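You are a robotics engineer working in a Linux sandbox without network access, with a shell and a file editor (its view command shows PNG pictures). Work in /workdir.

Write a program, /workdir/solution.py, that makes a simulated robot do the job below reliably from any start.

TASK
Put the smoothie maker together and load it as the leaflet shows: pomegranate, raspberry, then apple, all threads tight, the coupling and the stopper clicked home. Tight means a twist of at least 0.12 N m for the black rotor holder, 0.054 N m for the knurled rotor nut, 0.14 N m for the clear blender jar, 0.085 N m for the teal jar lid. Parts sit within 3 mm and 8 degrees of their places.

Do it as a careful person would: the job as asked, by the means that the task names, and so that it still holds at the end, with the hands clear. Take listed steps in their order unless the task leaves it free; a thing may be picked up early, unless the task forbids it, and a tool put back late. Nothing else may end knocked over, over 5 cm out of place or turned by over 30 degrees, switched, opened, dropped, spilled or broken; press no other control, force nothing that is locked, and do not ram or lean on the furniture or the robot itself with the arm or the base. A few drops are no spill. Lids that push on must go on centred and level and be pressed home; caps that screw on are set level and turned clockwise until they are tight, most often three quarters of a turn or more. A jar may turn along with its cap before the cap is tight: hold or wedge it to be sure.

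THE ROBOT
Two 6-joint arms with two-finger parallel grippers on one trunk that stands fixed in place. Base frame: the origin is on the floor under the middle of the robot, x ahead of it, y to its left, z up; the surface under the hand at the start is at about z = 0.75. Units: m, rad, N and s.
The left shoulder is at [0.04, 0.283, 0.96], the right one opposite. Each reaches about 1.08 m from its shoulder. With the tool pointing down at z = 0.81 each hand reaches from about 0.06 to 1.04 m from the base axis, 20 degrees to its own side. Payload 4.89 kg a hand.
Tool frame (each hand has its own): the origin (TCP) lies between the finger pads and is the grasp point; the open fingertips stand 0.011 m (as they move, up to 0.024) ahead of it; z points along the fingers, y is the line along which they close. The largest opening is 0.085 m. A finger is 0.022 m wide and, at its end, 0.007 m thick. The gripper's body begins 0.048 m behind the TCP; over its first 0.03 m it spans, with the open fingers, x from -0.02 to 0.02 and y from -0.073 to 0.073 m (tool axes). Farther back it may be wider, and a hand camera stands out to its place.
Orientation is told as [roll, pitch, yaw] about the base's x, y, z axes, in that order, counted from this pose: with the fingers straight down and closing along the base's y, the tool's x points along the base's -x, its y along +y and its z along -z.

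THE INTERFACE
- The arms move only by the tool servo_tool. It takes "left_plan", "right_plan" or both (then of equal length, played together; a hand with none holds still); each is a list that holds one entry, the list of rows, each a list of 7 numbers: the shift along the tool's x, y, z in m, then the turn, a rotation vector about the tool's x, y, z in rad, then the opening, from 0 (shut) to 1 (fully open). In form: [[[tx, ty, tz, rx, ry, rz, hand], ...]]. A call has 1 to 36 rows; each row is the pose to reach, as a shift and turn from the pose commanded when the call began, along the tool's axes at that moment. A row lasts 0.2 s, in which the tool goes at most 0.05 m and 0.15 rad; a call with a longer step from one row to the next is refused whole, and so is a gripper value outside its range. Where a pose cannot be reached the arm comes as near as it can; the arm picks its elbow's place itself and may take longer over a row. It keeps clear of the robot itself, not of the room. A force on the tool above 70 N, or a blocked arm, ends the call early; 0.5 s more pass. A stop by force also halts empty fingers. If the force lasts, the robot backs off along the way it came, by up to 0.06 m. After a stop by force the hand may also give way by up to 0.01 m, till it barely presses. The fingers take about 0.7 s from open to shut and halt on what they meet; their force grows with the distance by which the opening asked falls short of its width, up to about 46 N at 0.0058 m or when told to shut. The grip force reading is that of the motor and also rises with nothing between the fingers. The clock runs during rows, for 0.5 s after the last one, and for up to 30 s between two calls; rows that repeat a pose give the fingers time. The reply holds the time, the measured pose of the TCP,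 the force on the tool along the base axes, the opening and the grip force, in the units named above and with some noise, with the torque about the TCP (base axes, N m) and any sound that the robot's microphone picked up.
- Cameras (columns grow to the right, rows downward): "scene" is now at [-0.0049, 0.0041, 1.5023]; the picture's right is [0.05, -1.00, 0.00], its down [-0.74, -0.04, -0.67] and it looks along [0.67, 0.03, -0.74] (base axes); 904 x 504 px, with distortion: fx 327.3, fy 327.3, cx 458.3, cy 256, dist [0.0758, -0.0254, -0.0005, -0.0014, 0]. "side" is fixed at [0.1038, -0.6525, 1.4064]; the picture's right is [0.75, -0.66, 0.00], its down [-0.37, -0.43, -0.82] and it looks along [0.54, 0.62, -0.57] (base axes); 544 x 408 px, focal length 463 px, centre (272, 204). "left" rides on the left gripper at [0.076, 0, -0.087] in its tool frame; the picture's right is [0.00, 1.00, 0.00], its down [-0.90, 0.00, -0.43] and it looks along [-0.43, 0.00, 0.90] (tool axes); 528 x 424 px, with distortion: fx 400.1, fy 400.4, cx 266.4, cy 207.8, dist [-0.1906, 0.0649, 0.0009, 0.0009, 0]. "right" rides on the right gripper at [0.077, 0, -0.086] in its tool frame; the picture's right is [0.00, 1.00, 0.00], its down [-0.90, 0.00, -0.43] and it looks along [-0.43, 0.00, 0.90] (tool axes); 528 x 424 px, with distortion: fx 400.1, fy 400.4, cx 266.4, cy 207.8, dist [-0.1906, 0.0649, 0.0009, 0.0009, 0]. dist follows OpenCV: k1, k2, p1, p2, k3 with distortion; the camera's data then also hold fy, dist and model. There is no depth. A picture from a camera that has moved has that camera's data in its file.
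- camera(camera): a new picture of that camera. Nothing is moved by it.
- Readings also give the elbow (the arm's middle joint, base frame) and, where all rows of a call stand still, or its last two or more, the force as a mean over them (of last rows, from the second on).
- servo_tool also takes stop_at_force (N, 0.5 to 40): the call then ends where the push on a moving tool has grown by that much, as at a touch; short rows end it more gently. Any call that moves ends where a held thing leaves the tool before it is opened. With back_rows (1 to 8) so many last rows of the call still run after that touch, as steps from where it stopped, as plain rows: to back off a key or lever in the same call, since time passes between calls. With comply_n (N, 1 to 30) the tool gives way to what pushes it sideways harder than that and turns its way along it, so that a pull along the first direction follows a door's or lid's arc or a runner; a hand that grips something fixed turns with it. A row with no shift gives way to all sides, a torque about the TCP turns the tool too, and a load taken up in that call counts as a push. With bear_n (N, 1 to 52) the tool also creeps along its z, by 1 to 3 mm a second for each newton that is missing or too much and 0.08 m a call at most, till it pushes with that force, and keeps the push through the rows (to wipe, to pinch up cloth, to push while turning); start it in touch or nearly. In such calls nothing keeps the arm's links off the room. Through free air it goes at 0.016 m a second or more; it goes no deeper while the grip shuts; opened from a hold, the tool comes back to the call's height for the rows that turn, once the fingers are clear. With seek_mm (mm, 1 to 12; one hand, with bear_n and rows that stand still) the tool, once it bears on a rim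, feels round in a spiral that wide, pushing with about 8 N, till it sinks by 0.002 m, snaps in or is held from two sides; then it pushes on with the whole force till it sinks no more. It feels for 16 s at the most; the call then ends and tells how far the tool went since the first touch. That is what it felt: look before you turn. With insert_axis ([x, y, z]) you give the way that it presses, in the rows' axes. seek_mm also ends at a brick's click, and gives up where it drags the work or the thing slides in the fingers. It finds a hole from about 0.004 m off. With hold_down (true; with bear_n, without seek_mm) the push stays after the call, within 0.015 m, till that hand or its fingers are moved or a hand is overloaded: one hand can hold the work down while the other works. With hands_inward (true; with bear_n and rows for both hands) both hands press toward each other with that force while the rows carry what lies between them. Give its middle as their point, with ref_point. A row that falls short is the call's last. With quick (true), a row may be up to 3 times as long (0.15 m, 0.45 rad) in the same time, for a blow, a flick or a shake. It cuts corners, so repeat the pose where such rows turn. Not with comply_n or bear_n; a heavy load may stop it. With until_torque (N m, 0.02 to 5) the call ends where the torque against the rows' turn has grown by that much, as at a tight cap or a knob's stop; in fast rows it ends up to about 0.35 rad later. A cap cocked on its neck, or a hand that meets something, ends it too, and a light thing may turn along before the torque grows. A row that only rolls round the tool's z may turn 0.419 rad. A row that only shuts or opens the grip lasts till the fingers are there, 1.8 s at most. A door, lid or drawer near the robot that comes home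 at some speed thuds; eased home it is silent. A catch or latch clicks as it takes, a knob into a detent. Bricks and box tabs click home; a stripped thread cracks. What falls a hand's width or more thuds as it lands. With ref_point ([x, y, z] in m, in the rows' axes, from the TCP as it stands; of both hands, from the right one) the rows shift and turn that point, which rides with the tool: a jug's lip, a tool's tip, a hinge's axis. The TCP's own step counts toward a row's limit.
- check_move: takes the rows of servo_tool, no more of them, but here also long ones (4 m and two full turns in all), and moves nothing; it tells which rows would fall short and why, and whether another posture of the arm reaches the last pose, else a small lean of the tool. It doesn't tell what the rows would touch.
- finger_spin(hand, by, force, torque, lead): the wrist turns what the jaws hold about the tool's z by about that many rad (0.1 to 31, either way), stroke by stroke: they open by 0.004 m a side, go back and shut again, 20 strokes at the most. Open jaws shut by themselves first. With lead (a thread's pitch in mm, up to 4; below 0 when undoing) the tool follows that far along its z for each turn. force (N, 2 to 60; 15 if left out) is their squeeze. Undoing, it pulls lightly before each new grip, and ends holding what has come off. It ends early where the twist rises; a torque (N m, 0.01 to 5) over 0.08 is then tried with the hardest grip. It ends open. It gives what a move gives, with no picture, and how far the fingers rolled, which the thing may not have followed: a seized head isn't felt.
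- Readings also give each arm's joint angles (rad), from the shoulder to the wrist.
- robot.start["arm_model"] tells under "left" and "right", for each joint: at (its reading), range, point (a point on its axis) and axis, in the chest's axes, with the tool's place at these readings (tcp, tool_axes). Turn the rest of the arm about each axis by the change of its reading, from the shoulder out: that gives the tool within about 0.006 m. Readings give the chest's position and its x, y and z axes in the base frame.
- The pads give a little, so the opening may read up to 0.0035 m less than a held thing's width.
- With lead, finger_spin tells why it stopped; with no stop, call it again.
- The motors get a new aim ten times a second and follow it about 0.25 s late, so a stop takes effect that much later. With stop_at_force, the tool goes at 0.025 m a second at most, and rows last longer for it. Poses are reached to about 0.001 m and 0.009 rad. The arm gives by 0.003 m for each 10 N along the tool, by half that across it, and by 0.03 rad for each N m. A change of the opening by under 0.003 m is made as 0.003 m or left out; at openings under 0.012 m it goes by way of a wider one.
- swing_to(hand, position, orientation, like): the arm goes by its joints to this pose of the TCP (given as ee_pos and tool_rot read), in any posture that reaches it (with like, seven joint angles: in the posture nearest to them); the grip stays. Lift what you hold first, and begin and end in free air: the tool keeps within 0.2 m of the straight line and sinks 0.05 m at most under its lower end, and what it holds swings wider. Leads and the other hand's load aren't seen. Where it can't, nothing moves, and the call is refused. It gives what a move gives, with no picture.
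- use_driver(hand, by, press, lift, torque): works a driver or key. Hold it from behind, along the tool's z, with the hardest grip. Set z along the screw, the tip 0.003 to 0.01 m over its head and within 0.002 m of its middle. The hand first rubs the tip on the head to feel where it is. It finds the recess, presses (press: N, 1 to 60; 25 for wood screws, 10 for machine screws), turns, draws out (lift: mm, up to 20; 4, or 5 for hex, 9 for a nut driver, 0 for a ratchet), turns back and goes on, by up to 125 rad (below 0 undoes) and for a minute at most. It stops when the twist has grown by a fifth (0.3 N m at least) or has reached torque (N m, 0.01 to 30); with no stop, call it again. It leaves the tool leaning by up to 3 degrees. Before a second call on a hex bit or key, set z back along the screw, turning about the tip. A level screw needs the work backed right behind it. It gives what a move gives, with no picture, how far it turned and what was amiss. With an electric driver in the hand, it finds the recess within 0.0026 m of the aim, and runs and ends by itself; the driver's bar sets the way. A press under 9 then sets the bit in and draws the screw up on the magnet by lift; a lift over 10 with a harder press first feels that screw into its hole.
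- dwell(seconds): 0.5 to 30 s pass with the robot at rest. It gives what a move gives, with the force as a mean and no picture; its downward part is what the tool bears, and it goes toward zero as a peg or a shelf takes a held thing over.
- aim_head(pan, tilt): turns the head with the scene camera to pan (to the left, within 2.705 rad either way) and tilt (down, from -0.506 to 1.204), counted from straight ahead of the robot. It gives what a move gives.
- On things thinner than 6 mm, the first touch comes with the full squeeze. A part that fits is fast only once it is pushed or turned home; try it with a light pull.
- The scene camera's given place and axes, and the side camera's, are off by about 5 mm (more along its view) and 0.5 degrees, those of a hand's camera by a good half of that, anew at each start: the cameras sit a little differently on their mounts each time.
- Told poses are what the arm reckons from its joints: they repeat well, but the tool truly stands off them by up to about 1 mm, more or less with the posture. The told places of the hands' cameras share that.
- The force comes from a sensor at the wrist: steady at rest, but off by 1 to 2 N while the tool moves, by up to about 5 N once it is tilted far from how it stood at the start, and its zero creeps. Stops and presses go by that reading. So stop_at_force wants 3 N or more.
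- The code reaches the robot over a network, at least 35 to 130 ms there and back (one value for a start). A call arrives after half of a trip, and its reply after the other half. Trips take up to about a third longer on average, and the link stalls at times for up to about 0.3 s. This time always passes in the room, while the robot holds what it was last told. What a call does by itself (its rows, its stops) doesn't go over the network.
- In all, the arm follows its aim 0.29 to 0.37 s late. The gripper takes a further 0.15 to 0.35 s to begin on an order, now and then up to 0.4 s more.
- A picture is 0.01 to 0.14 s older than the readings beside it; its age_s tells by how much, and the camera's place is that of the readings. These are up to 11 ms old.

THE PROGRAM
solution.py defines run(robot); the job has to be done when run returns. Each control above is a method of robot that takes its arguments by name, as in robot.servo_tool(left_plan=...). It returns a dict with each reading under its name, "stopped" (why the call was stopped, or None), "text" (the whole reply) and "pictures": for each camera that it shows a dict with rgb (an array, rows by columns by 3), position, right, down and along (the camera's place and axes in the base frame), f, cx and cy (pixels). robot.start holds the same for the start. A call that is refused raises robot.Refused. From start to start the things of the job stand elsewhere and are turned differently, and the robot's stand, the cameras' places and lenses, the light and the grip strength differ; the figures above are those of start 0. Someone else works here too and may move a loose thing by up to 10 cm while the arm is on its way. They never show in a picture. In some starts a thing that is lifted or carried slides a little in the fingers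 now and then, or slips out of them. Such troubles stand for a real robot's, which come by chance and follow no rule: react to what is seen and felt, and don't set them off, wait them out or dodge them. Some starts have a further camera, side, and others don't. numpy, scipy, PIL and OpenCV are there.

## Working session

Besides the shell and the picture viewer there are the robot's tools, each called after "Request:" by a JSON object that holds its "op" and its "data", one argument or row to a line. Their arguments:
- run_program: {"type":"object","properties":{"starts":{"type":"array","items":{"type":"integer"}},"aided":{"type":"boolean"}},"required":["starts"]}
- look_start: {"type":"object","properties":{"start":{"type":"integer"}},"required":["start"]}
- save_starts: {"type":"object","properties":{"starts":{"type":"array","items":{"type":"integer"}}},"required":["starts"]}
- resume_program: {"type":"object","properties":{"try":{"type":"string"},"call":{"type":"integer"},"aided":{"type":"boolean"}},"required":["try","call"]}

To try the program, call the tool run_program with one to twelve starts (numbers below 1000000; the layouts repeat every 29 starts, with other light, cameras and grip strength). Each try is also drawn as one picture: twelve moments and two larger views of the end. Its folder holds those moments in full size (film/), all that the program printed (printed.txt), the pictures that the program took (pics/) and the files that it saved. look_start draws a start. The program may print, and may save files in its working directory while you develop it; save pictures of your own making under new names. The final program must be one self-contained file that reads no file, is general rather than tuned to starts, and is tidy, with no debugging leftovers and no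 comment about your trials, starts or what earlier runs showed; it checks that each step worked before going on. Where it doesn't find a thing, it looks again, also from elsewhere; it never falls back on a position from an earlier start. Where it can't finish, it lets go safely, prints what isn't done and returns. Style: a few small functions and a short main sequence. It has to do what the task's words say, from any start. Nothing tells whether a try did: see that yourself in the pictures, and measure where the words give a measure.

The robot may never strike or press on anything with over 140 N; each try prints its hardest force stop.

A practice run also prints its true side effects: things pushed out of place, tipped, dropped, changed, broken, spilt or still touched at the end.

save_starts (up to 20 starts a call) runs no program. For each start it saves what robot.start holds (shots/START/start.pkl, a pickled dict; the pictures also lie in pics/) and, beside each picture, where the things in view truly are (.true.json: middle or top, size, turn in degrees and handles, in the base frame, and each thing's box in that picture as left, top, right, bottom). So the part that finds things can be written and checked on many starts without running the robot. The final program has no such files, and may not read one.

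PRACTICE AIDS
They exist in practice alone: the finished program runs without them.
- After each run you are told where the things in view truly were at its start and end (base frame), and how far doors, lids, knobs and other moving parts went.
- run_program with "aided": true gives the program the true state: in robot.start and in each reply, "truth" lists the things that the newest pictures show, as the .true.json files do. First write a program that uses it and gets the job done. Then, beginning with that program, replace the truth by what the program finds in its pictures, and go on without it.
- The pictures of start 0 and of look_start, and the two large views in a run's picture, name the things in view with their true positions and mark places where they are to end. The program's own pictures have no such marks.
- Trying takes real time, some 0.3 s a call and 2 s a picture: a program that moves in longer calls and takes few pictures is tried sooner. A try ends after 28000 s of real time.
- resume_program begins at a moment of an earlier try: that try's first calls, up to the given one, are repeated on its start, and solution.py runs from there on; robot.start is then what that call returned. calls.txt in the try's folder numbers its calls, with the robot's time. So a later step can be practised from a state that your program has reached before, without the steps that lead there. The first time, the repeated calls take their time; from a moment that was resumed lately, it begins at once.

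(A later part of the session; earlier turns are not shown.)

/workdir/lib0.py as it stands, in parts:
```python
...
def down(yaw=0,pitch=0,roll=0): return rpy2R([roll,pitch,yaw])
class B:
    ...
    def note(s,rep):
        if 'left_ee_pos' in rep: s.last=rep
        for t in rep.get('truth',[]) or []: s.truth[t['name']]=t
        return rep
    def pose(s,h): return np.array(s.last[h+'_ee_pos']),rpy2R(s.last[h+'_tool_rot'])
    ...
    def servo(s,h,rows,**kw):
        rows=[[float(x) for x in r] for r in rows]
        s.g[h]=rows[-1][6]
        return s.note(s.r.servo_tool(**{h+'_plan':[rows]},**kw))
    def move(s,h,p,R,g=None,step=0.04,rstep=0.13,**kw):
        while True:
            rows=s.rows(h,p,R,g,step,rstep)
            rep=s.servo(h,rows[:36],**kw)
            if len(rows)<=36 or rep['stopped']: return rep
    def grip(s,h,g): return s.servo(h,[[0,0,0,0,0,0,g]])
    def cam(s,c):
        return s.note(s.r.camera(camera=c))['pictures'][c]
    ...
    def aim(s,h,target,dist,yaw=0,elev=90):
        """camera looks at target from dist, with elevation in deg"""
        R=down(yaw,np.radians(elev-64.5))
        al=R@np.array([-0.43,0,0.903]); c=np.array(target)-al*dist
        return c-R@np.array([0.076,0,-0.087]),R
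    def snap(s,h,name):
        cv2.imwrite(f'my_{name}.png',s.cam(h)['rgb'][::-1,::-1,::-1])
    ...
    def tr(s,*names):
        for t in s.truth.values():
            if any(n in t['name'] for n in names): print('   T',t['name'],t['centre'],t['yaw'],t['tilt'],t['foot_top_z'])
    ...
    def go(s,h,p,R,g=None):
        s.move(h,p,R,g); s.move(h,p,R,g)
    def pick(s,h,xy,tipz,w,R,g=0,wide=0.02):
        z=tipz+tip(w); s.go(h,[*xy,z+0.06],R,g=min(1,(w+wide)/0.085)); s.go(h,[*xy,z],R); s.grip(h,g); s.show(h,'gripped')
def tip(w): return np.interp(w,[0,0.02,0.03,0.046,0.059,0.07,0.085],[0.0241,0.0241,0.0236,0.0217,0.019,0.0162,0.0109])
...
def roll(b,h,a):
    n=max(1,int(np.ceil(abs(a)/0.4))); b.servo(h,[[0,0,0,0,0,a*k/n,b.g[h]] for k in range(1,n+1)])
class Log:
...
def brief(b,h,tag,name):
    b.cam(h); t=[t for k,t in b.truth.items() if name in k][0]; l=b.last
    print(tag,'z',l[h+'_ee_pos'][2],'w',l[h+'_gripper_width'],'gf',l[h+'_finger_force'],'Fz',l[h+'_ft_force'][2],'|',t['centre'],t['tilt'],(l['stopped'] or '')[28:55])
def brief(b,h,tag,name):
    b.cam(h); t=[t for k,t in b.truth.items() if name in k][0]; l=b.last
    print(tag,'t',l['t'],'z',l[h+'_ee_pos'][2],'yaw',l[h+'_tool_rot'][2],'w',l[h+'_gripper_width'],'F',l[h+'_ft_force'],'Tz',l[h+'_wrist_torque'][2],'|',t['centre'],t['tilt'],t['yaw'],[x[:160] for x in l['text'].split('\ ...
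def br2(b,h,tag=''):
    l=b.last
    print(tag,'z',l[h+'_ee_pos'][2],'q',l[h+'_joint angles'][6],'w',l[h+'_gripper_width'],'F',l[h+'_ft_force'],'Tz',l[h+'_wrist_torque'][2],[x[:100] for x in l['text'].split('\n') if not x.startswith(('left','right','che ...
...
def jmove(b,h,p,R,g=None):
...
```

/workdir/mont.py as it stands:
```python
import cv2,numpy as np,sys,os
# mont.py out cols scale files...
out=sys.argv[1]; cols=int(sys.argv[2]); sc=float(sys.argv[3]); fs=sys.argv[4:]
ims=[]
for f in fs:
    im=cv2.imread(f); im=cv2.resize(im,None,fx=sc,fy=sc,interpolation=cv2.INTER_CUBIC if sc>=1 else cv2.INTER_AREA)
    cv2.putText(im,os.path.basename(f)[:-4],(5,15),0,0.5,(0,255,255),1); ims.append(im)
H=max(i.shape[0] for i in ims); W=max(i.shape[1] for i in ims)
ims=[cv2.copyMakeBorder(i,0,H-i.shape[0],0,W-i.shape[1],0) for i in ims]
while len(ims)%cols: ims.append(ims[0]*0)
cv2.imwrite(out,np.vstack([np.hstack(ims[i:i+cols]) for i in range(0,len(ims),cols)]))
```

View /workdir/runs/021_start0/my_s3.png

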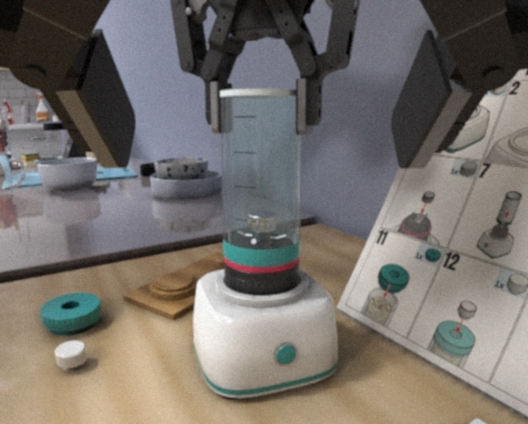

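```bash
cd /workdir; for r in 008 018 019 020 021; do echo $r; ls runs/${r}_start0 | tr '\n' ' '; grep -h -o "holder[^|]\{0,60\}" runs/${r}_start0/printed.txt | tail -2; done; grep -v camera runs/008_start0/log.txt | cut -c1-230 | tail -22; cat runs/021_start0/pics/450_left.json | head -30
```

```text
008
calls.txt film film.png pics printed.txt solution.py holder [0.796, -0.032, 0.844] -75.0 0 [0.816, 0.871]
holder [0.796, -0.032, 0.844] -75.0 0 [0.816, 0.871]
018
calls.txt film film.png log.txt pics printed.txt solution.py 019
calls.txt film film.png log.txt pics printed.txt solution.py 020
calls.txt film film.png log.txt my_l0.png my_l1.png my_l2.png my_s0.png my_s1.png my_s2.png my_s3.png pics printed.txt solution.py 021
calls.txt film film.png log.txt my_s3.png pics printed.txt solution.py {"position": [0.8586, 0.0128, 1.0433], "right": [0.5758, -0.8175, 0.0029], "down": [-0.739, -0.519, 0.4297], "along": [-0.3497, -0.2497, -0.903], "f": 400.1, "cx": 266.4, "cy": 207.8, "fy": 400.4, "dist": [-0.1906, 0.0649, 0.0009, 0.0009, 0], "model": "radial", "age_s": 0.045}grep: runs/008_start0/log.txt: No such file or directory
```

```bash
cd /workdir; sed -n 378,383p runs/021_start0/calls.txt; cat > body.py <<'EOF'
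def yw(b,*ns): return [[t['yaw'] for k,t in b.truth.items() if n in k][0] for n in ns]
def run(robot):
    robot=Log(robot); b=B(robot); h='left'; R=down()
    b.note(robot.dwell(seconds=0.5)); b.g[h]=0; b.g['right']=1
    b.grip(h,0.07/0.085); roll(b,h,-2.0); b.grip(h,0); b.cam('right')
    for k in range(14):
        b.servo(h,[[0,0,0,0,0,0.05,0]]*3,bear_n=8); b.cam('right'); br2(b,h,yw(b,'blender','holder','motor'))
        if b.last['left_wrist_torque'][2]>0.45: break
    b.grip(h,0.07/0.085); b.cam('right'); br2(b,h,yw(b,'blender','holder','motor'))
EOF
cat lib0.py body.py > solution.py
```

```text
378 542.4 s camera
379 543.8 s servo_tool
380 543.9 s camera
381 544.9 s servo_tool
382 544.9 s camera
383 546.3 s servo_tool
```

Request:
{"op": "resume_program", "data": {
  "try": "021_start0",
  "call": 379,
  "aided": true
}}

```text
start 0: the program ran to its end; ended at 560 s after 17 calls; force stops 0; side effects: none; picture: runs/022_start0/film.png
truly, at the start (base frame, m): white motor base middle [0.796, -0.031, 0.788], turned -14.0 degrees; pink sealing ring middle [0.774, 0.115, 0.768], turned -65.0 degrees; steel rotor middle [0.856, 0.154, 0.771], turned -65.0 degrees; frozen pomegranate puck middle [0.573, -0.286, 0.763], turned -83.0 degrees; frozen raspberry puck middle [0.577, -0.194, 0.763], turned 115.0 degrees; frozen apple puck middle [0.758, -0.325, 0.763], turned -37.0 degrees; orange drive coupling middle [0.603, 0.046, 0.757], turned 169.0 degrees; black rotor holder middle [0.567, -0.056, 0.777], turned -66.0 degrees; knurled rotor nut middle [0.7, -0.033, 0.756], turned 110.0 degrees; clear blender jar middle [0.545, 0.149, 0.779], turned -173.0 degrees; teal jar lid middle [0.661, 0.112, 0.76], turned 171.0 degrees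; white stopper middle [0.65, 0.036, 0.759], turned -17.0 degrees; long white plate middle [0.75, -0.23, 0.753], turned -90.0 degrees; red bottle cap middle [0.63, -0.395, 0.758], turned -90.0 degrees; pink bottle cap middle [0.695, -0.395, 0.758], turned -90.0 degrees; pomegranate shot bottle middle [0.77, -0.395, 0.79], turned -90.0 degrees
truly, at the end (base frame, m): white motor base middle [0.796, -0.032, 0.788], turned -14.0 degrees; pink sealing ring middle [0.796, -0.031, 0.843], turned -77.0 degrees; steel rotor middle [0.795, -0.032, 0.859], turned -53.0 degrees; frozen pomegranate puck middle [0.573, -0.286, 0.763], turned -83.0 degrees; frozen raspberry puck middle [0.577, -0.194, 0.763], turned 115.0 degrees; frozen apple puck middle [0.758, -0.325, 0.763], turned -37.0 degrees; black rotor holder middle [0.796, -0.032, 0.844], turned 114.0 degrees; knurled rotor nut middle [0.796, -0.032, 0.871], turned 102.0 degrees; clear blender jar middle [0.796, -0.032, 0.906], turned -54.0 degrees; teal jar lid middle [0.661, 0.112, 0.76], turned 171.0 degrees; white stopper middle [0.65, 0.036, 0.759], turned -17.0 degrees; long white plate middle [0.75, -0.23, 0.753], turned -90.0 degrees; small drying board middle [0.814, 0.137, 0.76], turned -65.0 degrees; pomegranate shot bottle middle [0.77, -0.395, 0.79], turned -90.0 degrees; pink bottle cap middle [0.695, -0.395, 0.758], turned -90.0 degrees; smoothie maker leaflet middle [0.995, -0.22, 0.883], turned -91.0 degrees
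[-44.0, 121.0, -14.0] z 0.9553 q 0.068 w 0.0588 F [0.2, -0.1, 8.6] Tz 0.08 
[-47.0, 120.0, -14.0] z 0.9552 q 0.023 w 0.0588 F [-0.5, 0.2, 8.8] Tz 0.19 
[-50.0, 117.0, -14.0] z 0.9552 q -0.031 w 0.0588 F [-1.4, 0.9, 7.6] Tz 0.19 
[-52.0, 115.0, -14.0] z 0.9551 q -0.079 w 0.0588 F [-0.1, 0.4, 7.1] Tz 0.2 
[-54.0, 114.0, -14.0] z 0.9551 q -0.115 w 0.0588 F [-0.2, -0.5, 7.3] Tz 0.71 
[-54.0, 114.0, -14.0] z 0.9552 q -0.115 w 0.0701 F [0.0, 0.1, 0.2] Tz 0.0
```

```bash
cd /workdir; cat > body.py <<'EOF'
def run(robot):
    robot=Log(robot); b=B(robot); h='left'; R=down()
    b.note(robot.dwell(seconds=0.5)); b.g[h]=0.07/0.085; b.g['right']=1
    p,Rc=b.pose(h); b.move(h,p+[0,0,0.08],Rc); jmove(b,h,[0.6,0.2,1.05],R,g=1)
    bx=np.array([0.796,-0.032]); h='right'
    p,Rc=b.pose(h); jmove(b,h,p+[0,0,0.1],Rc); jmove(b,h,[0.6,-0.25,1.0],R)
    pr,Rr=b.aim('left',[*bx,0.93],0.3,-1.0,15); jmove(b,'left',pr+[0,0,0.1],Rr);jmove(b,'left',pr,Rr); b.snap('left','s0')
    for i,(n,xy) in enumerate([('pomegranate puck',[0.573,-0.286]),('raspberry puck',[0.577,-0.194]),('apple puck',[0.758,-0.325])]):
        Rg=down(np.pi/2 if i<2 else 0.0)
        jmove(b,h,[*xy,1.0],Rg)
        b.pick(h,xy,0.764,0.046,Rg,g=0.0); b.move(h,[*xy,1.02],Rg); brief(b,h,'lift',n); b.snap(h,f'h{i}')
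        jmove(b,h,[*bx,1.02],Rg); b.go(h,[*bx,0.9675+0.003+tip(0.046)],Rg); brief(b,h,'in',n); b.snap('left',f'i{i}'); b.snap(h,f'j{i}')
        b.grip(h,0.056/0.085); brief(b,h,'open',n); b.move(h,[*bx,1.02],Rg); brief(b,h,'up',n); b.snap('left',f'o{i}'); b.snap(h,f'u{i}')
EOF
cat lib0.py body.py > solution.py; sed -i "s/^    print('jmove'.*$//" lib0.py;  cat lib0.py body.py > solution.py; tail -2 runs/022_start0/calls.txt
```

```text
395 559.6 s servo_tool
396 559.6 s camera
```

Request:
{"op": "resume_program", "data": {
  "try": "022_start0",
  "call": 395,
  "aided": true
}}

```text
start 0: the program ran to its end; ended at 643 s after 82 calls; force stops 1, the hardest at 99 N; side effects: sc red2 tipped; sc red2 was pushed out of place; picture: runs/023_start0/film.png
truly, at the start (base frame, m): white motor base middle [0.796, -0.031, 0.788], turned -14.0 degrees; pink sealing ring middle [0.774, 0.115, 0.768], turned -65.0 degrees; steel rotor middle [0.856, 0.154, 0.771], turned -65.0 degrees; frozen pomegranate puck middle [0.573, -0.286, 0.763], turned -83.0 degrees; frozen raspberry puck middle [0.577, -0.194, 0.763], turned 115.0 degrees; frozen apple puck middle [0.758, -0.325, 0.763], turned -37.0 degrees; orange drive coupling middle [0.603, 0.046, 0.757], turned 169.0 degrees; black rotor holder middle [0.567, -0.056, 0.777], turned -66.0 degrees; knurled rotor nut middle [0.7, -0.033, 0.756], turned 110.0 degrees; clear blender jar middle [0.545, 0.149, 0.779], turned -173.0 degrees; teal jar lid middle [0.661, 0.112, 0.76], turned 171.0 degrees; white stopper middle [0.65, 0.036, 0.759], turned -17.0 degrees; long white plate middle [0.75, -0.23, 0.753], turned -90.0 degrees; red bottle cap middle [0.63, -0.395, 0.758], turned -90.0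 degrees; pink bottle cap middle [0.695, -0.395, 0.758], turned -90.0 degrees; pomegranate shot bottle middle [0.77, -0.395, 0.79], turned -90.0 degrees
truly, at the end (base frame, m): white motor base middle [0.796, -0.032, 0.788], turned -14.0 degrees; pink sealing ring middle [0.796, -0.031, 0.843], turned -77.0 degrees; steel rotor middle [0.795, -0.032, 0.859], turned -53.0 degrees; frozen pomegranate puck middle [0.794, -0.029, 0.89], turned -73.0 degrees; frozen raspberry puck middle [0.793, -0.03, 0.916], turned 116.0 degrees; frozen apple puck middle [0.759, -0.312, 0.763], turned -38.0 degrees; black rotor holder middle [0.796, -0.032, 0.844], turned 114.0 degrees; knurled rotor nut middle [0.796, -0.032, 0.871], turned 102.0 degrees; clear blender jar middle [0.796, -0.032, 0.906], turned -54.0 degrees; teal jar lid middle [0.661, 0.112, 0.76], turned 171.0 degrees; white stopper middle [0.65, 0.036, 0.759], turned -17.0 degrees; small drying board middle [0.814, 0.137, 0.76], turned -65.0 degrees; smoothie maker leaflet middle [0.995, -0.22, 0.883], turned -91.0 degrees; long white plate middle [0.75, -0.23, 0.753], turned -90.0 degrees; raspberry shot bottle middle [0.84, -0.395, 0.79], turned -90.0 degrees
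gripped t 589.7 [ 0.573  -0.2855  0.786 ] [0.002 0.005 1.566] F [0.4, 0.3, 0.2] T [-0.02, 0.08, 0.0] w 0.0461 gf 44.6 stop None
lift t 591.6 z 1.0194 yaw 1.574 w 0.0461 F [1.1, 0.5, -0.9] Tz -0.05 | [0.572, -0.287, 0.997] 1 -83.0 
in t 597.6 z 0.992 yaw 1.566 w 0.0461 F [0.7, 0.2, -0.3] Tz 0.01 | [0.796, -0.032, 0.969] 0 -83.0 
open t 599.1 z 0.9921 yaw 1.566 w 0.0564 F [0.4, 0.0, 0.4] Tz 0.01 | [0.797, -0.03, 0.89] 0 -74.0 ['heard: thud']
up t 600.1 z 1.0205 yaw 1.573 w 0.0564 F [0.4, 0.1, -0.1] Tz -0.03 | [0.797, -0.03, 0.89] 0 -74.0 
gripped t 610.4 [ 0.5769 -0.1941  0.786 ] [0.002 0.    1.571] F [0.5, 0.4, 0.5] T [-0.03, 0.09, -0.04] w 0.0463 gf 45.7 stop None
lift t 612.4 z 1.0203 yaw 1.571 w 0.0463 F [0.6, 1.0, -0.6] Tz -0.05 | [0.577, -0.193, 0.997] 0 115.0 
in t 617.8 z 0.993 yaw 1.57 w 0.0463 F [1.0, 0.7, -0.6] Tz -0.02 | [0.796, -0.032, 0.97] 0 115.0 
open t 619.4 z 0.9929 yaw 1.57 w 0.0557 F [0.4, 0.1, 0.2] Tz -0.01 | [0.793, -0.03, 0.916] 0 116.0 
up t 620.5 z 1.0192 yaw 1.57 w 0.0557 F [0.5, 0.0, 0.1] Tz -0.02 | [0.793, -0.03, 0.916] 0 116.0 
gripped t 631.9 [ 0.7602 -0.3214  0.8001] [-0.035 -0.009  0.007] F [-0.2, 0.2, 7.6] T [0.03, 0.17, 0.0] w 0.0 gf 36.8 stop stopped in row 1 (right hand): the force on the tool passed its limit at 99 N (the readings are from after the stop); the commanded pose is now the measured one
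lift t 633.9 z 1.0178 yaw 0.0 w 0.0 F [0.6, 1.0, -0.4] Tz -0.04 | [0.759, -0.312, 0.763] 0 -38.0 ['stops so far: 1, the hardest at 99 N']
in t 639.3 z 0.9927 yaw 0.0 w 0.0 F [0.8, 0.5, 0.3] Tz -0.01 | [0.759, -0.312, 0.763] 0 -38.0 ['stops so far: 1, the hardest at 99 N']
open t 641.4 z 0.9925 yaw 0.0 w 0.0564 F [0.8, 0.3, 0.2] Tz -0.04 | [0.759, -0.312, 0.763] 0 -38.0 ['stops so far: 1, the hardest at 99 N']
up t 642.4 z 1.0204 yaw 0.0 w 0.0564 F [0.6, 0.0, 0.3] Tz -0.03 | [0.759, -0.312, 0.763] 0 -38.0 ['stops so far: 1, the hardest at 99 N']
```

```bash
cd /workdir; r=runs/023_start0; python3 mont.py v/a.png 4 0.6 $r/my_h0.png $r/my_j0.png $r/my_i0.png $r/my_u0.png $r/my_o0.png $r/my_h1.png $r/my_u1.png $r/my_o1.png; grep -n "620\.[0-9]" $r/calls.txt
```

```text
451:451 620.5 s servo_tool
452:452 620.5 s camera
453:453 620.6 s camera
454:454 620.7 s camera
```

View /workdir/v/a.png

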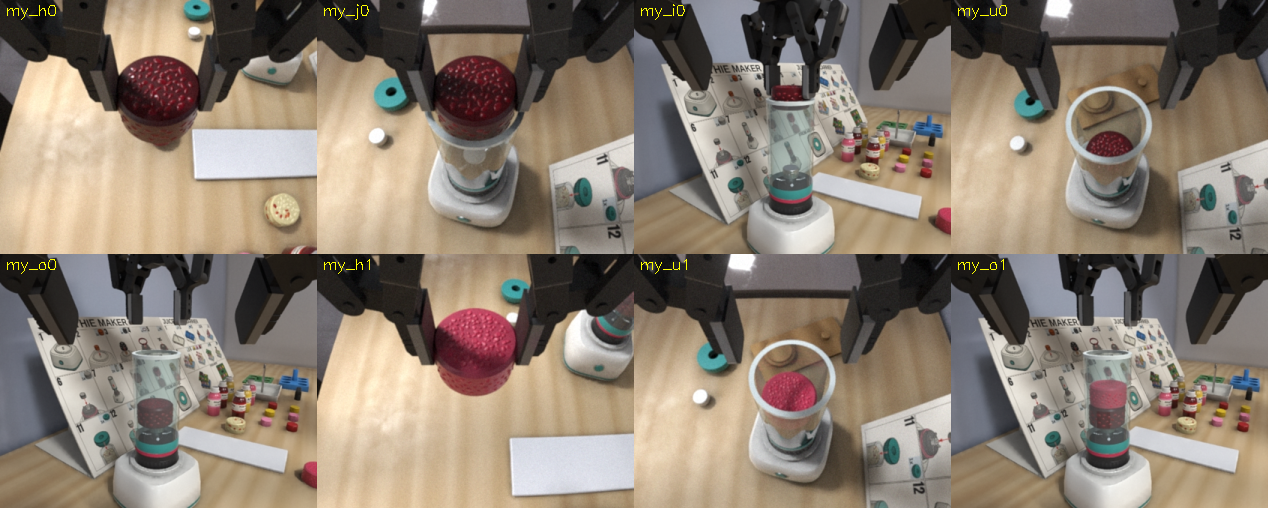

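```bash
cd /workdir; cat > body.py <<'EOF'
def yw(b,*ns): return [[t['yaw'] for k,t in b.truth.items() if n in k][0] for n in ns]
def run(robot):
    robot=Log(robot); b=B(robot); R=down()
    b.note(robot.dwell(seconds=0.5)); b.g['right']=0.056/0.085; b.g['left']=1
    bx=np.array([0.796,-0.032]); h='right'
    for i,(n,xy) in enumerate([('apple puck',[0.758,-0.325])]):
        Rg=down(np.pi/2)
        jmove(b,h,[*xy,1.0],Rg)
        b.pick(h,xy,0.764,0.046,Rg,g=0.0); b.move(h,[*xy,1.02],Rg); brief(b,h,'lift',n); b.snap(h,f'h{i}')
        jmove(b,h,[*bx,1.02],Rg); b.go(h,[*bx,0.9675+0.003+tip(0.046)],Rg); brief(b,h,'in',n); b.snap('left',f'i{i}'); b.snap(h,f'j{i}')
        b.grip(h,0.056/0.085); brief(b,h,'open',n); b.move(h,[*bx,1.02],Rg); brief(b,h,'up',n); b.snap('left',f'o{i}'); b.snap(h,f'u{i}')
    pr,Rr=b.aim('right',[*bx,0.95],0.27,1.0,10); jmove(b,'right',pr+[0,0,0.1],Rr,g=1)
    h='left'; p,Rc=b.pose(h); jmove(b,h,[0.6,0.2,1.0],down(0.6)); jmove(b,'right',pr,Rr)
    xy=[0.661,0.112]; Rg=down(2.3); n='lid'
    jmove(b,h,[*xy,0.9],Rg); b.pick(h,xy,0.757,0.059,Rg); b.move(h,[*xy,1.02],Rg); brief(b,h,'lift',n); b.snap(h,'lh')
    jmove(b,h,[*bx,1.02],Rg); b.go(h,[*bx,1.005],Rg); b.snap('right','l0'); b.snap(h,'lh1')
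    b.move(h,[*bx,0.975],Rg,step=0.002,stop_at_force=4); brief(b,h,'touch',n); b.snap('right','l1')
    for k in range(9):
        b.servo(h,[[0,0,0,0,0,0.2*i,0] for i in range(1,4)],bear_n=5,until_torque=0.07); brief(b,h,'turn',n)
        if b.last['stopped']: break
    b.snap('right','l2')
EOF
cat lib0.py body.py > solution.py
```

```text
(no output)
```

Request:
{"op": "resume_program", "data": {
  "try": "023_start0",
  "call": 451,
  "aided": true
}}

```text
start 0: the program ran to its end; ended at 688 s after 68 calls; force stops 0; side effects: mb lid is still touched; picture: runs/024_start0/film.png
truly, at the start (base frame, m): white motor base middle [0.796, -0.031, 0.788], turned -14.0 degrees; pink sealing ring middle [0.774, 0.115, 0.768], turned -65.0 degrees; steel rotor middle [0.856, 0.154, 0.771], turned -65.0 degrees; frozen pomegranate puck middle [0.573, -0.286, 0.763], turned -83.0 degrees; frozen raspberry puck middle [0.577, -0.194, 0.763], turned 115.0 degrees; frozen apple puck middle [0.758, -0.325, 0.763], turned -37.0 degrees; orange drive coupling middle [0.603, 0.046, 0.757], turned 169.0 degrees; black rotor holder middle [0.567, -0.056, 0.777], turned -66.0 degrees; knurled rotor nut middle [0.7, -0.033, 0.756], turned 110.0 degrees; clear blender jar middle [0.545, 0.149, 0.779], turned -173.0 degrees; teal jar lid middle [0.661, 0.112, 0.76], turned 171.0 degrees; white stopper middle [0.65, 0.036, 0.759], turned -17.0 degrees; long white plate middle [0.75, -0.23, 0.753], turned -90.0 degrees; red bottle cap middle [0.63, -0.395, 0.758], turned -90.0 degrees; pink bottle cap middle [0.695, -0.395, 0.758], turned -90.0 degrees; pomegranate shot bottle middle [0.77, -0.395, 0.79], turned -90.0 degrees
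truly, at the end (base frame, m): white motor base middle [0.796, -0.032, 0.788], turned -14.0 degrees; pink sealing ring middle [0.796, -0.031, 0.843], turned -77.0 degrees; steel rotor middle [0.796, -0.032, 0.859], turned -52.0 degrees; frozen pomegranate puck middle [0.795, -0.029, 0.889], turned -73.0 degrees; frozen raspberry puck middle [0.794, -0.031, 0.915], turned 116.0 degrees; frozen apple puck middle [0.796, -0.032, 0.941], turned -33.0 degrees; black rotor holder middle [0.796, -0.032, 0.844], turned 114.0 degrees; knurled rotor nut middle [0.796, -0.032, 0.871], turned 102.0 degrees; clear blender jar middle [0.796, -0.032, 0.906], turned -54.0 degrees; teal jar lid middle [0.796, -0.032, 0.972], turned -136.0 degrees; white stopper middle [0.65, 0.036, 0.759], turned -17.0 degrees; long white plate middle [0.75, -0.23, 0.753], turned -90.0 degrees; small drying board middle [0.814, 0.137, 0.76], turned -65.0 degrees; smoothie maker leaflet middle [0.995, -0.22, 0.883], turned -91.0 degrees; pomegranate shot bottle middle [0.77, -0.395, 0.79], turned -90.0 degrees; pink bottle cap middle [0.695, -0.395, 0.758], turned -90.0 degrees
gripped t 631.6 [ 0.7576 -0.3256  0.786 ] [0.   0.   1.57] F [0.7, 0.3, 0.9] T [-0.03, 0.13, 0.0] w 0.0461 gf 45.7 stop None
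lift t 633.6 z 1.0198 yaw 1.57 w 0.0461 F [0.6, 0.3, -0.3] Tz -0.03 | [0.758, -0.325, 0.997] 0 -37.0 
in t 639.0 z 0.9919 yaw 1.57 w 0.0461 F [0.4, 0.5, 0.5] Tz 0.0 | [0.796, -0.032, 0.969] 0 -37.0 
open t 640.7 z 0.992 yaw 1.57 w 0.0564 F [0.9, 0.1, 1.2] Tz -0.01 | [0.796, -0.032, 0.941] 0 -33.0 
up t 641.7 z 1.0199 yaw 1.57 w 0.0564 F [0.5, 0.3, 0.2] Tz -0.03 | [0.796, -0.032, 0.941] 0 -33.0 
gripped t 664.0 [0.6612 0.1118 0.7762] [0.003 0.    2.295] F [0.4, 0.7, 0.7] T [-0.08, 0.05, 0.0] w 0.0581 gf 46.2 stop None
lift t 666.1 z 1.0205 yaw 2.304 w 0.0581 F [0.1, -0.8, 0.2] Tz -0.02 | [0.661, 0.112, 1.004] 0 172.0 
touch t 673.8 z 0.9935 yaw 2.297 w 0.0581 F [0.3, 0.0, 0.7] Tz 0.0 | [0.796, -0.033, 0.978] 0 172.0 ["stopped in row 9 (left hand): the force on the tool changed by as much as was asked; the commanded pose now lies on the row's line, as far along as the tool got"]
turn t 675.4 z 0.9932 yaw 1.703 w 0.0581 F [-0.3, 0.3, 4.2] Tz 0.0 | [0.796, -0.033, 0.977] 1 138.0 
turn t 677.4 z 0.9906 yaw 1.1 w 0.0576 F [-1.4, 3.4, 4.1] Tz 0.03 | [0.796, -0.032, 0.975] 0 104.0 
turn t 678.8 z 0.9902 yaw 0.503 w 0.0576 F [-0.8, 3.5, 4.8] Tz 0.02 | [0.796, -0.032, 0.974] 0 70.0 
turn t 680.3 z 0.9897 yaw -0.101 w 0.0576 F [-0.8, 3.3, 2.6] Tz 0.02 | [0.796, -0.032, 0.974] 0 35.0 
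turn t 681.8 z 0.9894 yaw -0.696 w 0.0576 F [-0.2, 3.4, 3.8] Tz 0.02 | [0.796, -0.032, 0.973] 0 1.0 
turn t 683.2 z 0.9891 yaw -1.298 w 0.0576 F [-0.2, 2.9, 4.8] Tz 0.01 | [0.796, -0.032, 0.973] 0 -33.0 
turn t 684.6 z 0.9887 yaw -1.901 w 0.0576 F [-1.2, 3.2, 4.4] Tz 0.01 | [0.796, -0.032, 0.973] 0 -68.0 
turn t 686.1 z 0.9883 yaw -2.501 w 0.0576 F [-1.2, 3.2, 3.6] Tz 0.01 | [0.796, -0.032, 0.972] 0 -102.0 
turn t 687.5 z 0.9879 yaw -3.1 w 0.0576 F [-0.8, 2.8, 3.5] Tz 0.03 | [0.796, -0.032, 0.972] 0 -136.0
```

```bash
cd /workdir; r=runs/024_start0; python3 mont.py v/a.png 3 0.8 $r/my_lh.png $r/my_lh1.png $r/my_l0.png $r/my_l1.png $r/my_l2.png $r/my_u0.png; tail -2 $r/calls.txt; cat > body.py <<'EOF'
def yw(b,*ns): return [[t['yaw'] for k,t in b.truth.items() if n in k][0] for n in ns]
def run(robot):
    robot=Log(robot); b=B(robot); R=down(); h='left'; n='lid'
    b.note(robot.dwell(seconds=0.5)); b.g['right']=1; b.g['left']=0
    bx=np.array([0.796,-0.032])
    for j in range(2):
        b.grip(h,0.07/0.085); roll(b,h,-5.4); b.grip(h,0)
        for k in range(9):
            b.servo(h,[[0,0,0,0,0,0.2*i,0] for i in range(1,4)],bear_n=5,until_torque=0.07); brief(b,h,'turn',n)
            if b.last['stopped']: break
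        if b.last['stopped']: break
    b.grip(h,0.07/0.085); roll(b,h,-1); b.grip(h,0)
    for k in range(10):
        b.servo(h,[[0,0,0,0,0,0.04,0]]*3,bear_n=8); b.cam('right'); br2(b,h,yw(b,'lid','blender','holder','motor'))
        if b.last['left_wrist_torque'][2]>0.25: break
    b.snap('right','l2'); b.grip(h,0.07/0.085); b.tr('lid')
    p,Rc=b.pose(h); b.move(h,p+[0,0,0.05],Rc); b.snap(h,'top')
    xy=[0.65,0.036]; Rg=down(0.0); n='stopper'
    jmove(b,h,[*xy,1.03],Rg); b.pick(h,xy,0.759,0.025,Rg); b.move(h,[*xy,1.04],Rg); brief(b,h,'lift',n); b.snap(h,'sh')
    jmove(b,h,[*bx,1.04],Rg); b.go(h,[*bx,1.025],Rg); b.snap('right','s0'); b.snap(h,'sh1')
    b.move(h,[*bx,0.99],Rg,step=0.002,stop_at_force=4); brief(b,h,'touch',n); b.snap('right','s1')
    for f in (8,14,20,28):
        b.servo(h,[[0,0,0,0,0,0,0]]*8,bear_n=f); brief(b,h,f'bear{f}',n)
    b.snap('right','s2'); b.grip(h,0.04/0.085); p,Rc=b.pose(h); b.move(h,p+[0,0,0.04],Rc); brief(b,h,'end',n); b.snap('right','s3')
EOF
cat lib0.py body.py > solution.py
```

```text
518 687.6 s camera
519 687.7 s camera
```

View /workdir/v/a.png

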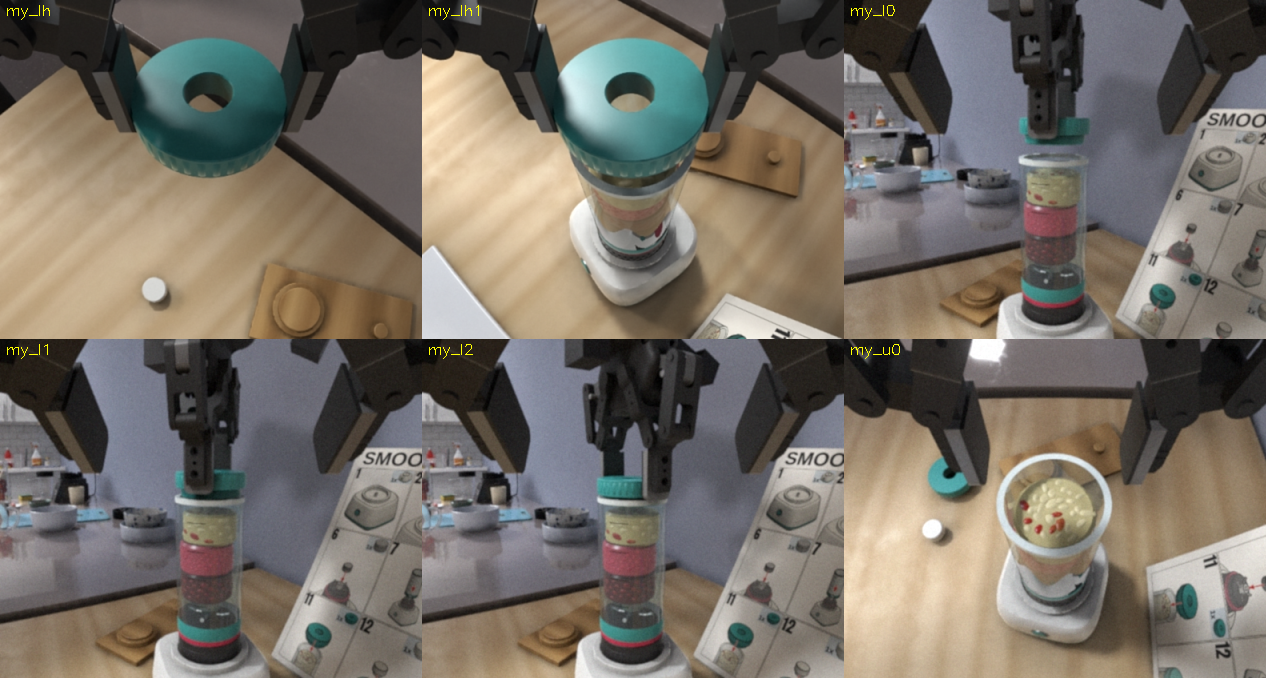

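Request:
{"op": "resume_program", "data": {
  "try": "024_start0",
  "call": 517,
  "aided": true
}}

```text
start 0: the program ran to its end; ended at 756 s after 65 calls; force stops 0; side effects: none; picture: runs/025_start0/film.png
truly, at the start (base frame, m): white motor base middle [0.796, -0.031, 0.788], turned -14.0 degrees; pink sealing ring middle [0.774, 0.115, 0.768], turned -65.0 degrees; steel rotor middle [0.856, 0.154, 0.771], turned -65.0 degrees; frozen pomegranate puck middle [0.573, -0.286, 0.763], turned -83.0 degrees; frozen raspberry puck middle [0.577, -0.194, 0.763], turned 115.0 degrees; frozen apple puck middle [0.758, -0.325, 0.763], turned -37.0 degrees; orange drive coupling middle [0.603, 0.046, 0.757], turned 169.0 degrees; black rotor holder middle [0.567, -0.056, 0.777], turned -66.0 degrees; knurled rotor nut middle [0.7, -0.033, 0.756], turned 110.0 degrees; clear blender jar middle [0.545, 0.149, 0.779], turned -173.0 degrees; teal jar lid middle [0.661, 0.112, 0.76], turned 171.0 degrees; white stopper middle [0.65, 0.036, 0.759], turned -17.0 degrees; long white plate middle [0.75, -0.23, 0.753], turned -90.0 degrees; red bottle cap middle [0.63, -0.395, 0.758], turned -90.0 degrees; pink bottle cap middle [0.695, -0.395, 0.758], turned -90.0 degrees; pomegranate shot bottle middle [0.77, -0.395, 0.79], turned -90.0 degrees
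truly, at the end (base frame, m): white motor base middle [0.796, -0.032, 0.788], turned -17.0 degrees; pink sealing ring middle [0.796, -0.031, 0.843], turned -75.0 degrees; steel rotor middle [0.795, -0.032, 0.859], turned -51.0 degrees; frozen pomegranate puck middle [0.796, -0.029, 0.89], turned -74.0 degrees; frozen raspberry puck middle [0.797, -0.029, 0.916], turned 112.0 degrees; frozen apple puck middle [0.797, -0.031, 0.942], turned -36.0 degrees; black rotor holder middle [0.796, -0.032, 0.844], turned 116.0 degrees; knurled rotor nut middle [0.796, -0.032, 0.871], turned 104.0 degrees; clear blender jar middle [0.796, -0.032, 0.906], turned -55.0 degrees; teal jar lid middle [0.796, -0.032, 0.972], turned -160.0 degrees; white stopper middle [0.796, -0.032, 0.984], turned -17.0 degrees; long white plate middle [0.75, -0.23, 0.753], turned -90.0 degrees; small drying board middle [0.814, 0.137, 0.76], turned -65.0 degrees; pomegranate shot bottle middle [0.77, -0.395, 0.79], turned -90.0 degrees; smoothie maker leaflet middle [0.995, -0.22, 0.883], turned -91.0 degrees; pink bottle cap middle [0.695, -0.395, 0.758], turned -90.0 degrees
turn t 697.7 z 0.9868 yaw 2.265 w 0.0588 F [1.2, 0.5, 1.3] Tz -0.22 | [0.796, -0.032, 0.972] 0 -138.0 ['stopped in row 2 (left hand): the torque grew by the amount asked; the commanded pose is now the measured one']
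[-140.0, -52.0, 119.0, -17.0] z 0.987 q 3.023 w 0.0581 F [-1.9, -2.7, 8.4] Tz 0.04 
[-142.0, -52.0, 119.0, -17.0] z 0.987 q 2.986 w 0.0581 F [-1.5, -3.0, 8.6] Tz 0.02 
[-144.0, -52.0, 119.0, -17.0] z 0.9869 q 2.943 w 0.0581 F [-1.2, -2.9, 6.8] Tz 0.02 
[-147.0, -52.0, 119.0, -17.0] z 0.9869 q 2.899 w 0.0581 F [-1.2, -2.9, 8.1] Tz 0.01 
[-149.0, -52.0, 119.0, -17.0] z 0.9869 q 2.864 w 0.0581 F [-2.8, -1.3, 8.3] Tz 0.02 
[-151.0, -52.0, 119.0, -17.0] z 0.9869 q 2.822 w 0.0581 F [-1.7, -1.8, 8.6] Tz 0.01 
[-153.0, -52.0, 119.0, -17.0] z 0.9868 q 2.786 w 0.0581 F [-1.2, -1.8, 6.7] Tz 0.01 
[-155.0, -52.0, 119.0, -17.0] z 0.9868 q 2.745 w 0.0581 F [-1.6, -1.5, 8.2] Tz 0.06 
[-158.0, -53.0, 118.0, -17.0] z 0.9868 q 2.705 w 0.0581 F [-1.5, -2.3, 8.7] Tz 0.11 
[-160.0, -55.0, 116.0, -17.0] z 0.9868 q 2.662 w 0.0581 F [-2.2, -2.0, 7.0] Tz 0.14 
   T teal jar lid [0.796, -0.032, 0.972] -160.0 0 [0.961, 0.982]
gripped t 732.1 [0.65   0.0363 0.7829] [0.    0.002 0.   ] F [0.5, 0.5, 0.8] T [-0.07, 0.06, 0.01] w 0.0247 gf 46.1 stop None
lift t 734.3 z 1.0401 yaw 0.0 w 0.0247 F [0.8, 0.4, -0.3] Tz -0.01 | [0.649, 0.035, 1.016] 0 -17.0 
touch t 742.3 z 1.0094 yaw 0.0 w 0.0247 F [0.0, 0.0, 0.9] Tz 0.01 | [0.796, -0.032, 0.986] 0 -17.0 ["stopped in row 11 (left hand): the force on the tool changed by as much as was asked; the commanded pose now lies on the row's line, as far along as the tool go"]
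bear8 t 744.8 z 1.0092 yaw 0.0 w 0.0247 F [-0.1, 0.0, 7.5] Tz 0.01 | [0.796, -0.032, 0.985] 0 -17.0 
bear14 t 747.3 z 1.0085 yaw 0.0 w 0.0247 F [-0.5, 0.2, 12.8] Tz 0.0 | [0.796, -0.032, 0.984] 0 -17.0 ['heard: snap']
bear20 t 749.7 z 1.0084 yaw 0.0 w 0.0247 F [-2.1, 0.2, 19.8] Tz 0.01 | [0.796, -0.032, 0.984] 0 -17.0 
bear28 t 752.1 z 1.0084 yaw 0.0 w 0.0247 F [-1.4, -0.1, 29.1] Tz 0.0 | [0.796, -0.032, 0.984] 0 -17.0 
end t 755.9 z 1.0329 yaw 0.0 w 0.0401 F [0.1, -0.2, 0.5] Tz -0.01 | [0.796, -0.032, 0.984] 0 -17.0
```

```bash
cd /workdir; mkdir -p dev; cat > dev/kin.py <<'EOF'
import itertools

import cv2
import numpy as np
from scipy import ndimage, optimize
from scipy.spatial.transform import Rotation

UP = np.array([0.0, 0.0, 1.0])
TABLE = 0.75
DOWN = np.diag([-1.0, 1.0, -1.0])
EYE = np.array([0.076, 0.0, -0.087])
GAZE = np.array([-0.30, 0.0, 0.954])


def unit(v):
    return v / np.linalg.norm(v)


def turn(rotvec):
    return Rotation.from_rotvec(rotvec).as_matrix()


def swing(a, b):
    """The shortest rotation that takes direction a to direction b."""
    normal = np.cross(a, b)
    return turn(normal * np.arctan2(np.linalg.norm(normal), a @ b) / max(np.linalg.norm(normal), 1e-9))


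def upright(yaw):
    return turn(UP * yaw) @ DOWN


class Arm:
    def __init__(self, robot, side):
        self.robot, self.side, self.reading = robot, side, robot.start
        self.sign = 1 if side == "left" else -1
        self.shoulder = np.array([0.06, 0.42 * self.sign, 0.96])
        self.opening = 0.085

    def read(self, name):
        return np.array(self.reading[f"{self.side}_{name}"])

    def pose(self):
        return self.read("ee_pos"), Rotation.from_euler("xyz", self.read("tool_rot")).as_matrix() @ DOWN

    def posture(self, p, R):
        """Shoulder pan, wrist pitch, wrist yaw, wrist roll, and the place of the forearm's end."""
        wrist = p - 0.242 * R[:, 2] - self.shoulder
        pan = np.arctan2(wrist[1], wrist[0]) + np.arcsin(0.134 * self.sign / max(np.hypot(*wrist[:2]), 0.14))
        ahead = np.array([np.cos(pan), np.sin(pan), 0])
        across = np.cross(UP, ahead)
        pitch = np.arctan2(R[:, 2] @ ahead, -R[2, 2])
        link = np.cos(pitch) * ahead + np.sin(pitch) * UP
        roll = np.arctan2(R[:, 0] @ np.cross(R[:, 2], link), -R[:, 0] @ link)
        return np.array([pan, pitch, np.arcsin(R[:, 2] @ across), roll]), wrist - 0.1 * link + 0.134 * self.sign * across

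    def reaches(self, p, R):
        angles, forearm = self.posture(p, R)
        return 0.25 < np.linalg.norm(forearm) < 0.808 and all(np.abs(angles[1:]) < [1.2, 1.0, 2.95])

    @staticmethod
    def attitude(angles):
        pan, pitch, yaw, roll = angles
        return Rotation.from_euler("ZYXZ"[:3], [pan, -pitch, yaw]).as_matrix() @ upright(roll)

    def between(self, start, goal, step=0.04):
        """Poses along a straight line, with the wrist turning the way that its joints allow."""
        a, b = self.posture(*start)[0], self.posture(*goal)[0]
        n = int(max(np.linalg.norm(goal[0] - start[0]) / step, np.abs(b - a).sum() / 0.13)) + 1
        return [(start[0] + (goal[0] - start[0]) * k, self.attitude(a + (b - a) * k)) for k in np.arange(1, n + 1) / n]

    def rows(self, rows, **options):
        plan = [[float(x) for x in (*row, self.opening / 0.085)] for row in rows]
        self.reading = self.robot.servo_tool(**{f"{self.side}_plan": [plan]}, **options)
        return self.reading["stopped"]

    def follow(self, poses, **options):
        for i in range(0, len(poses), 30):
            p0, R0 = self.pose()
            rows = [(*R0.T @ (p - p0), *Rotation.from_matrix(R0.T @ R).as_rotvec()) for p, R in poses[i:i + 30]]
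            if self.rows(rows, **options):
                return self.reading["stopped"]

    def line(self, p, R=None, step=0.04, **options):
        start = self.pose()
        return self.follow(self.between(start, (p, start[1] if R is None else R), step), **options)

    def grip(self, opening):
        self.opening = min(opening, 0.085)
        self.rows([np.zeros(6)])
        return self.read("gripper_width")


def gazes(eye, target):
    """Tool poses that put the hand's camera at eye with the target clear of the fingers."""
    for yaw in np.arange(0, 6.28, 0.26):
        R = swing(-UP, unit(target - eye)) @ upright(yaw) @ swing(GAZE, UP)
        yield eye - R @ EYE, R
EOF
cat > body.py <<'EOF'
def run(robot):
    arms=[Arm(robot,s) for s in ('left','right')]
    for a in arms:
        p,R=a.pose(); a.line(np.array([p[0],p[1],1.1])); a.line(np.array([0.4,0.5*a.sign,1.1]),upright(0))
    robot.camera(camera='scene')
    for a in arms:
        for x,y in [(0.48,0.36),(0.48,0.12),(0.72,0.12),(0.94,0.12),(0.94,0.36),(0.72,0.36)]:
            eye=np.array([x,y*a.sign,1.2]); roll=a.posture(*a.pose())[0][3]
            opts=[o for o in gazes(eye,eye*[1,1,0]) if a.reaches(*o)]
            o=min(opts,key=lambda o:abs(a.posture(*o)[0][3]-roll))
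            s=a.line(*o); robot.camera(camera=a.side)
            if s: print(x,y,s)
        a.line(np.array([0.4,0.5*a.sign,1.1]),upright(0))
EOF
cat dev/kin.py body.py > solution.py
python3 - <<'EOF'
import sys; sys.path.insert(0,'/workdir/dev')
from kin import *
class Rb: start={}
for side in ('left','right'):
    a=Arm(Rb,side); rng=np.random.default_rng(0); e=0
    for i in range(200):
        p=np.array([0.7,0,0.9])+rng.normal(size=3)*0.1; R=turn(rng.normal(size=3)*0.3)@upright(rng.uniform(-3,3))
        e=max(e,np.abs(a.attitude(a.posture(p,R)[0])-R).max())
    print(e)
    for x,y in [(0.48,0.36),(0.48,0.12),(0.72,0.12),(0.94,0.12),(0.94,0.36),(0.72,0.36)]:
        eye=np.array([x,y*a.sign,1.2]); o=[o for o in gazes(eye,eye*[1,1,0]) if a.reaches(*o)]
        print(x,y,len(o),[round(a.posture(*k)[0][3],1) for k in o][:30] if len(o)<12 else '', o[0][0].round(3) if o else None)
EOF
```

```text
6.661338147750939e-16
0.48 0.36 24  [0.526 0.36  1.094]
0.48 0.12 24  [0.526 0.12  1.094]
0.72 0.12 17  [0.76  0.143 1.094]
0.94 0.12 3 [np.float64(2.5), np.float64(2.7), np.float64(-2.7)] [0.908 0.153 1.094]
0.94 0.36 7 [np.float64(1.9), np.float64(2.2), np.float64(2.4), np.float64(2.7), np.float64(-2.7), np.float64(-2.4), np.float64(-2.1)] [0.917 0.401 1.094]
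0.72 0.36 23  [0.766 0.36  1.094]
7.771561172376096e-16
0.48 0.36 24  [ 0.526 -0.36   1.094]
0.48 0.12 23  [ 0.526 -0.12   1.094]
0.72 0.12 17  [ 0.732 -0.075  1.094]
0.94 0.12 4 [np.float64(2.6), np.float64(2.9), np.float64(-2.8), np.float64(-2.5)] [ 0.895 -0.107  1.094]
0.94 0.36 7 [np.float64(2.3), np.float64(2.6), np.float64(2.9), np.float64(-2.8), np.float64(-2.5), np.float64(-2.2), np.float64(-1.9)] [ 0.908 -0.327  1.094]
0.72 0.36 24  [ 0.766 -0.36   1.094]
```

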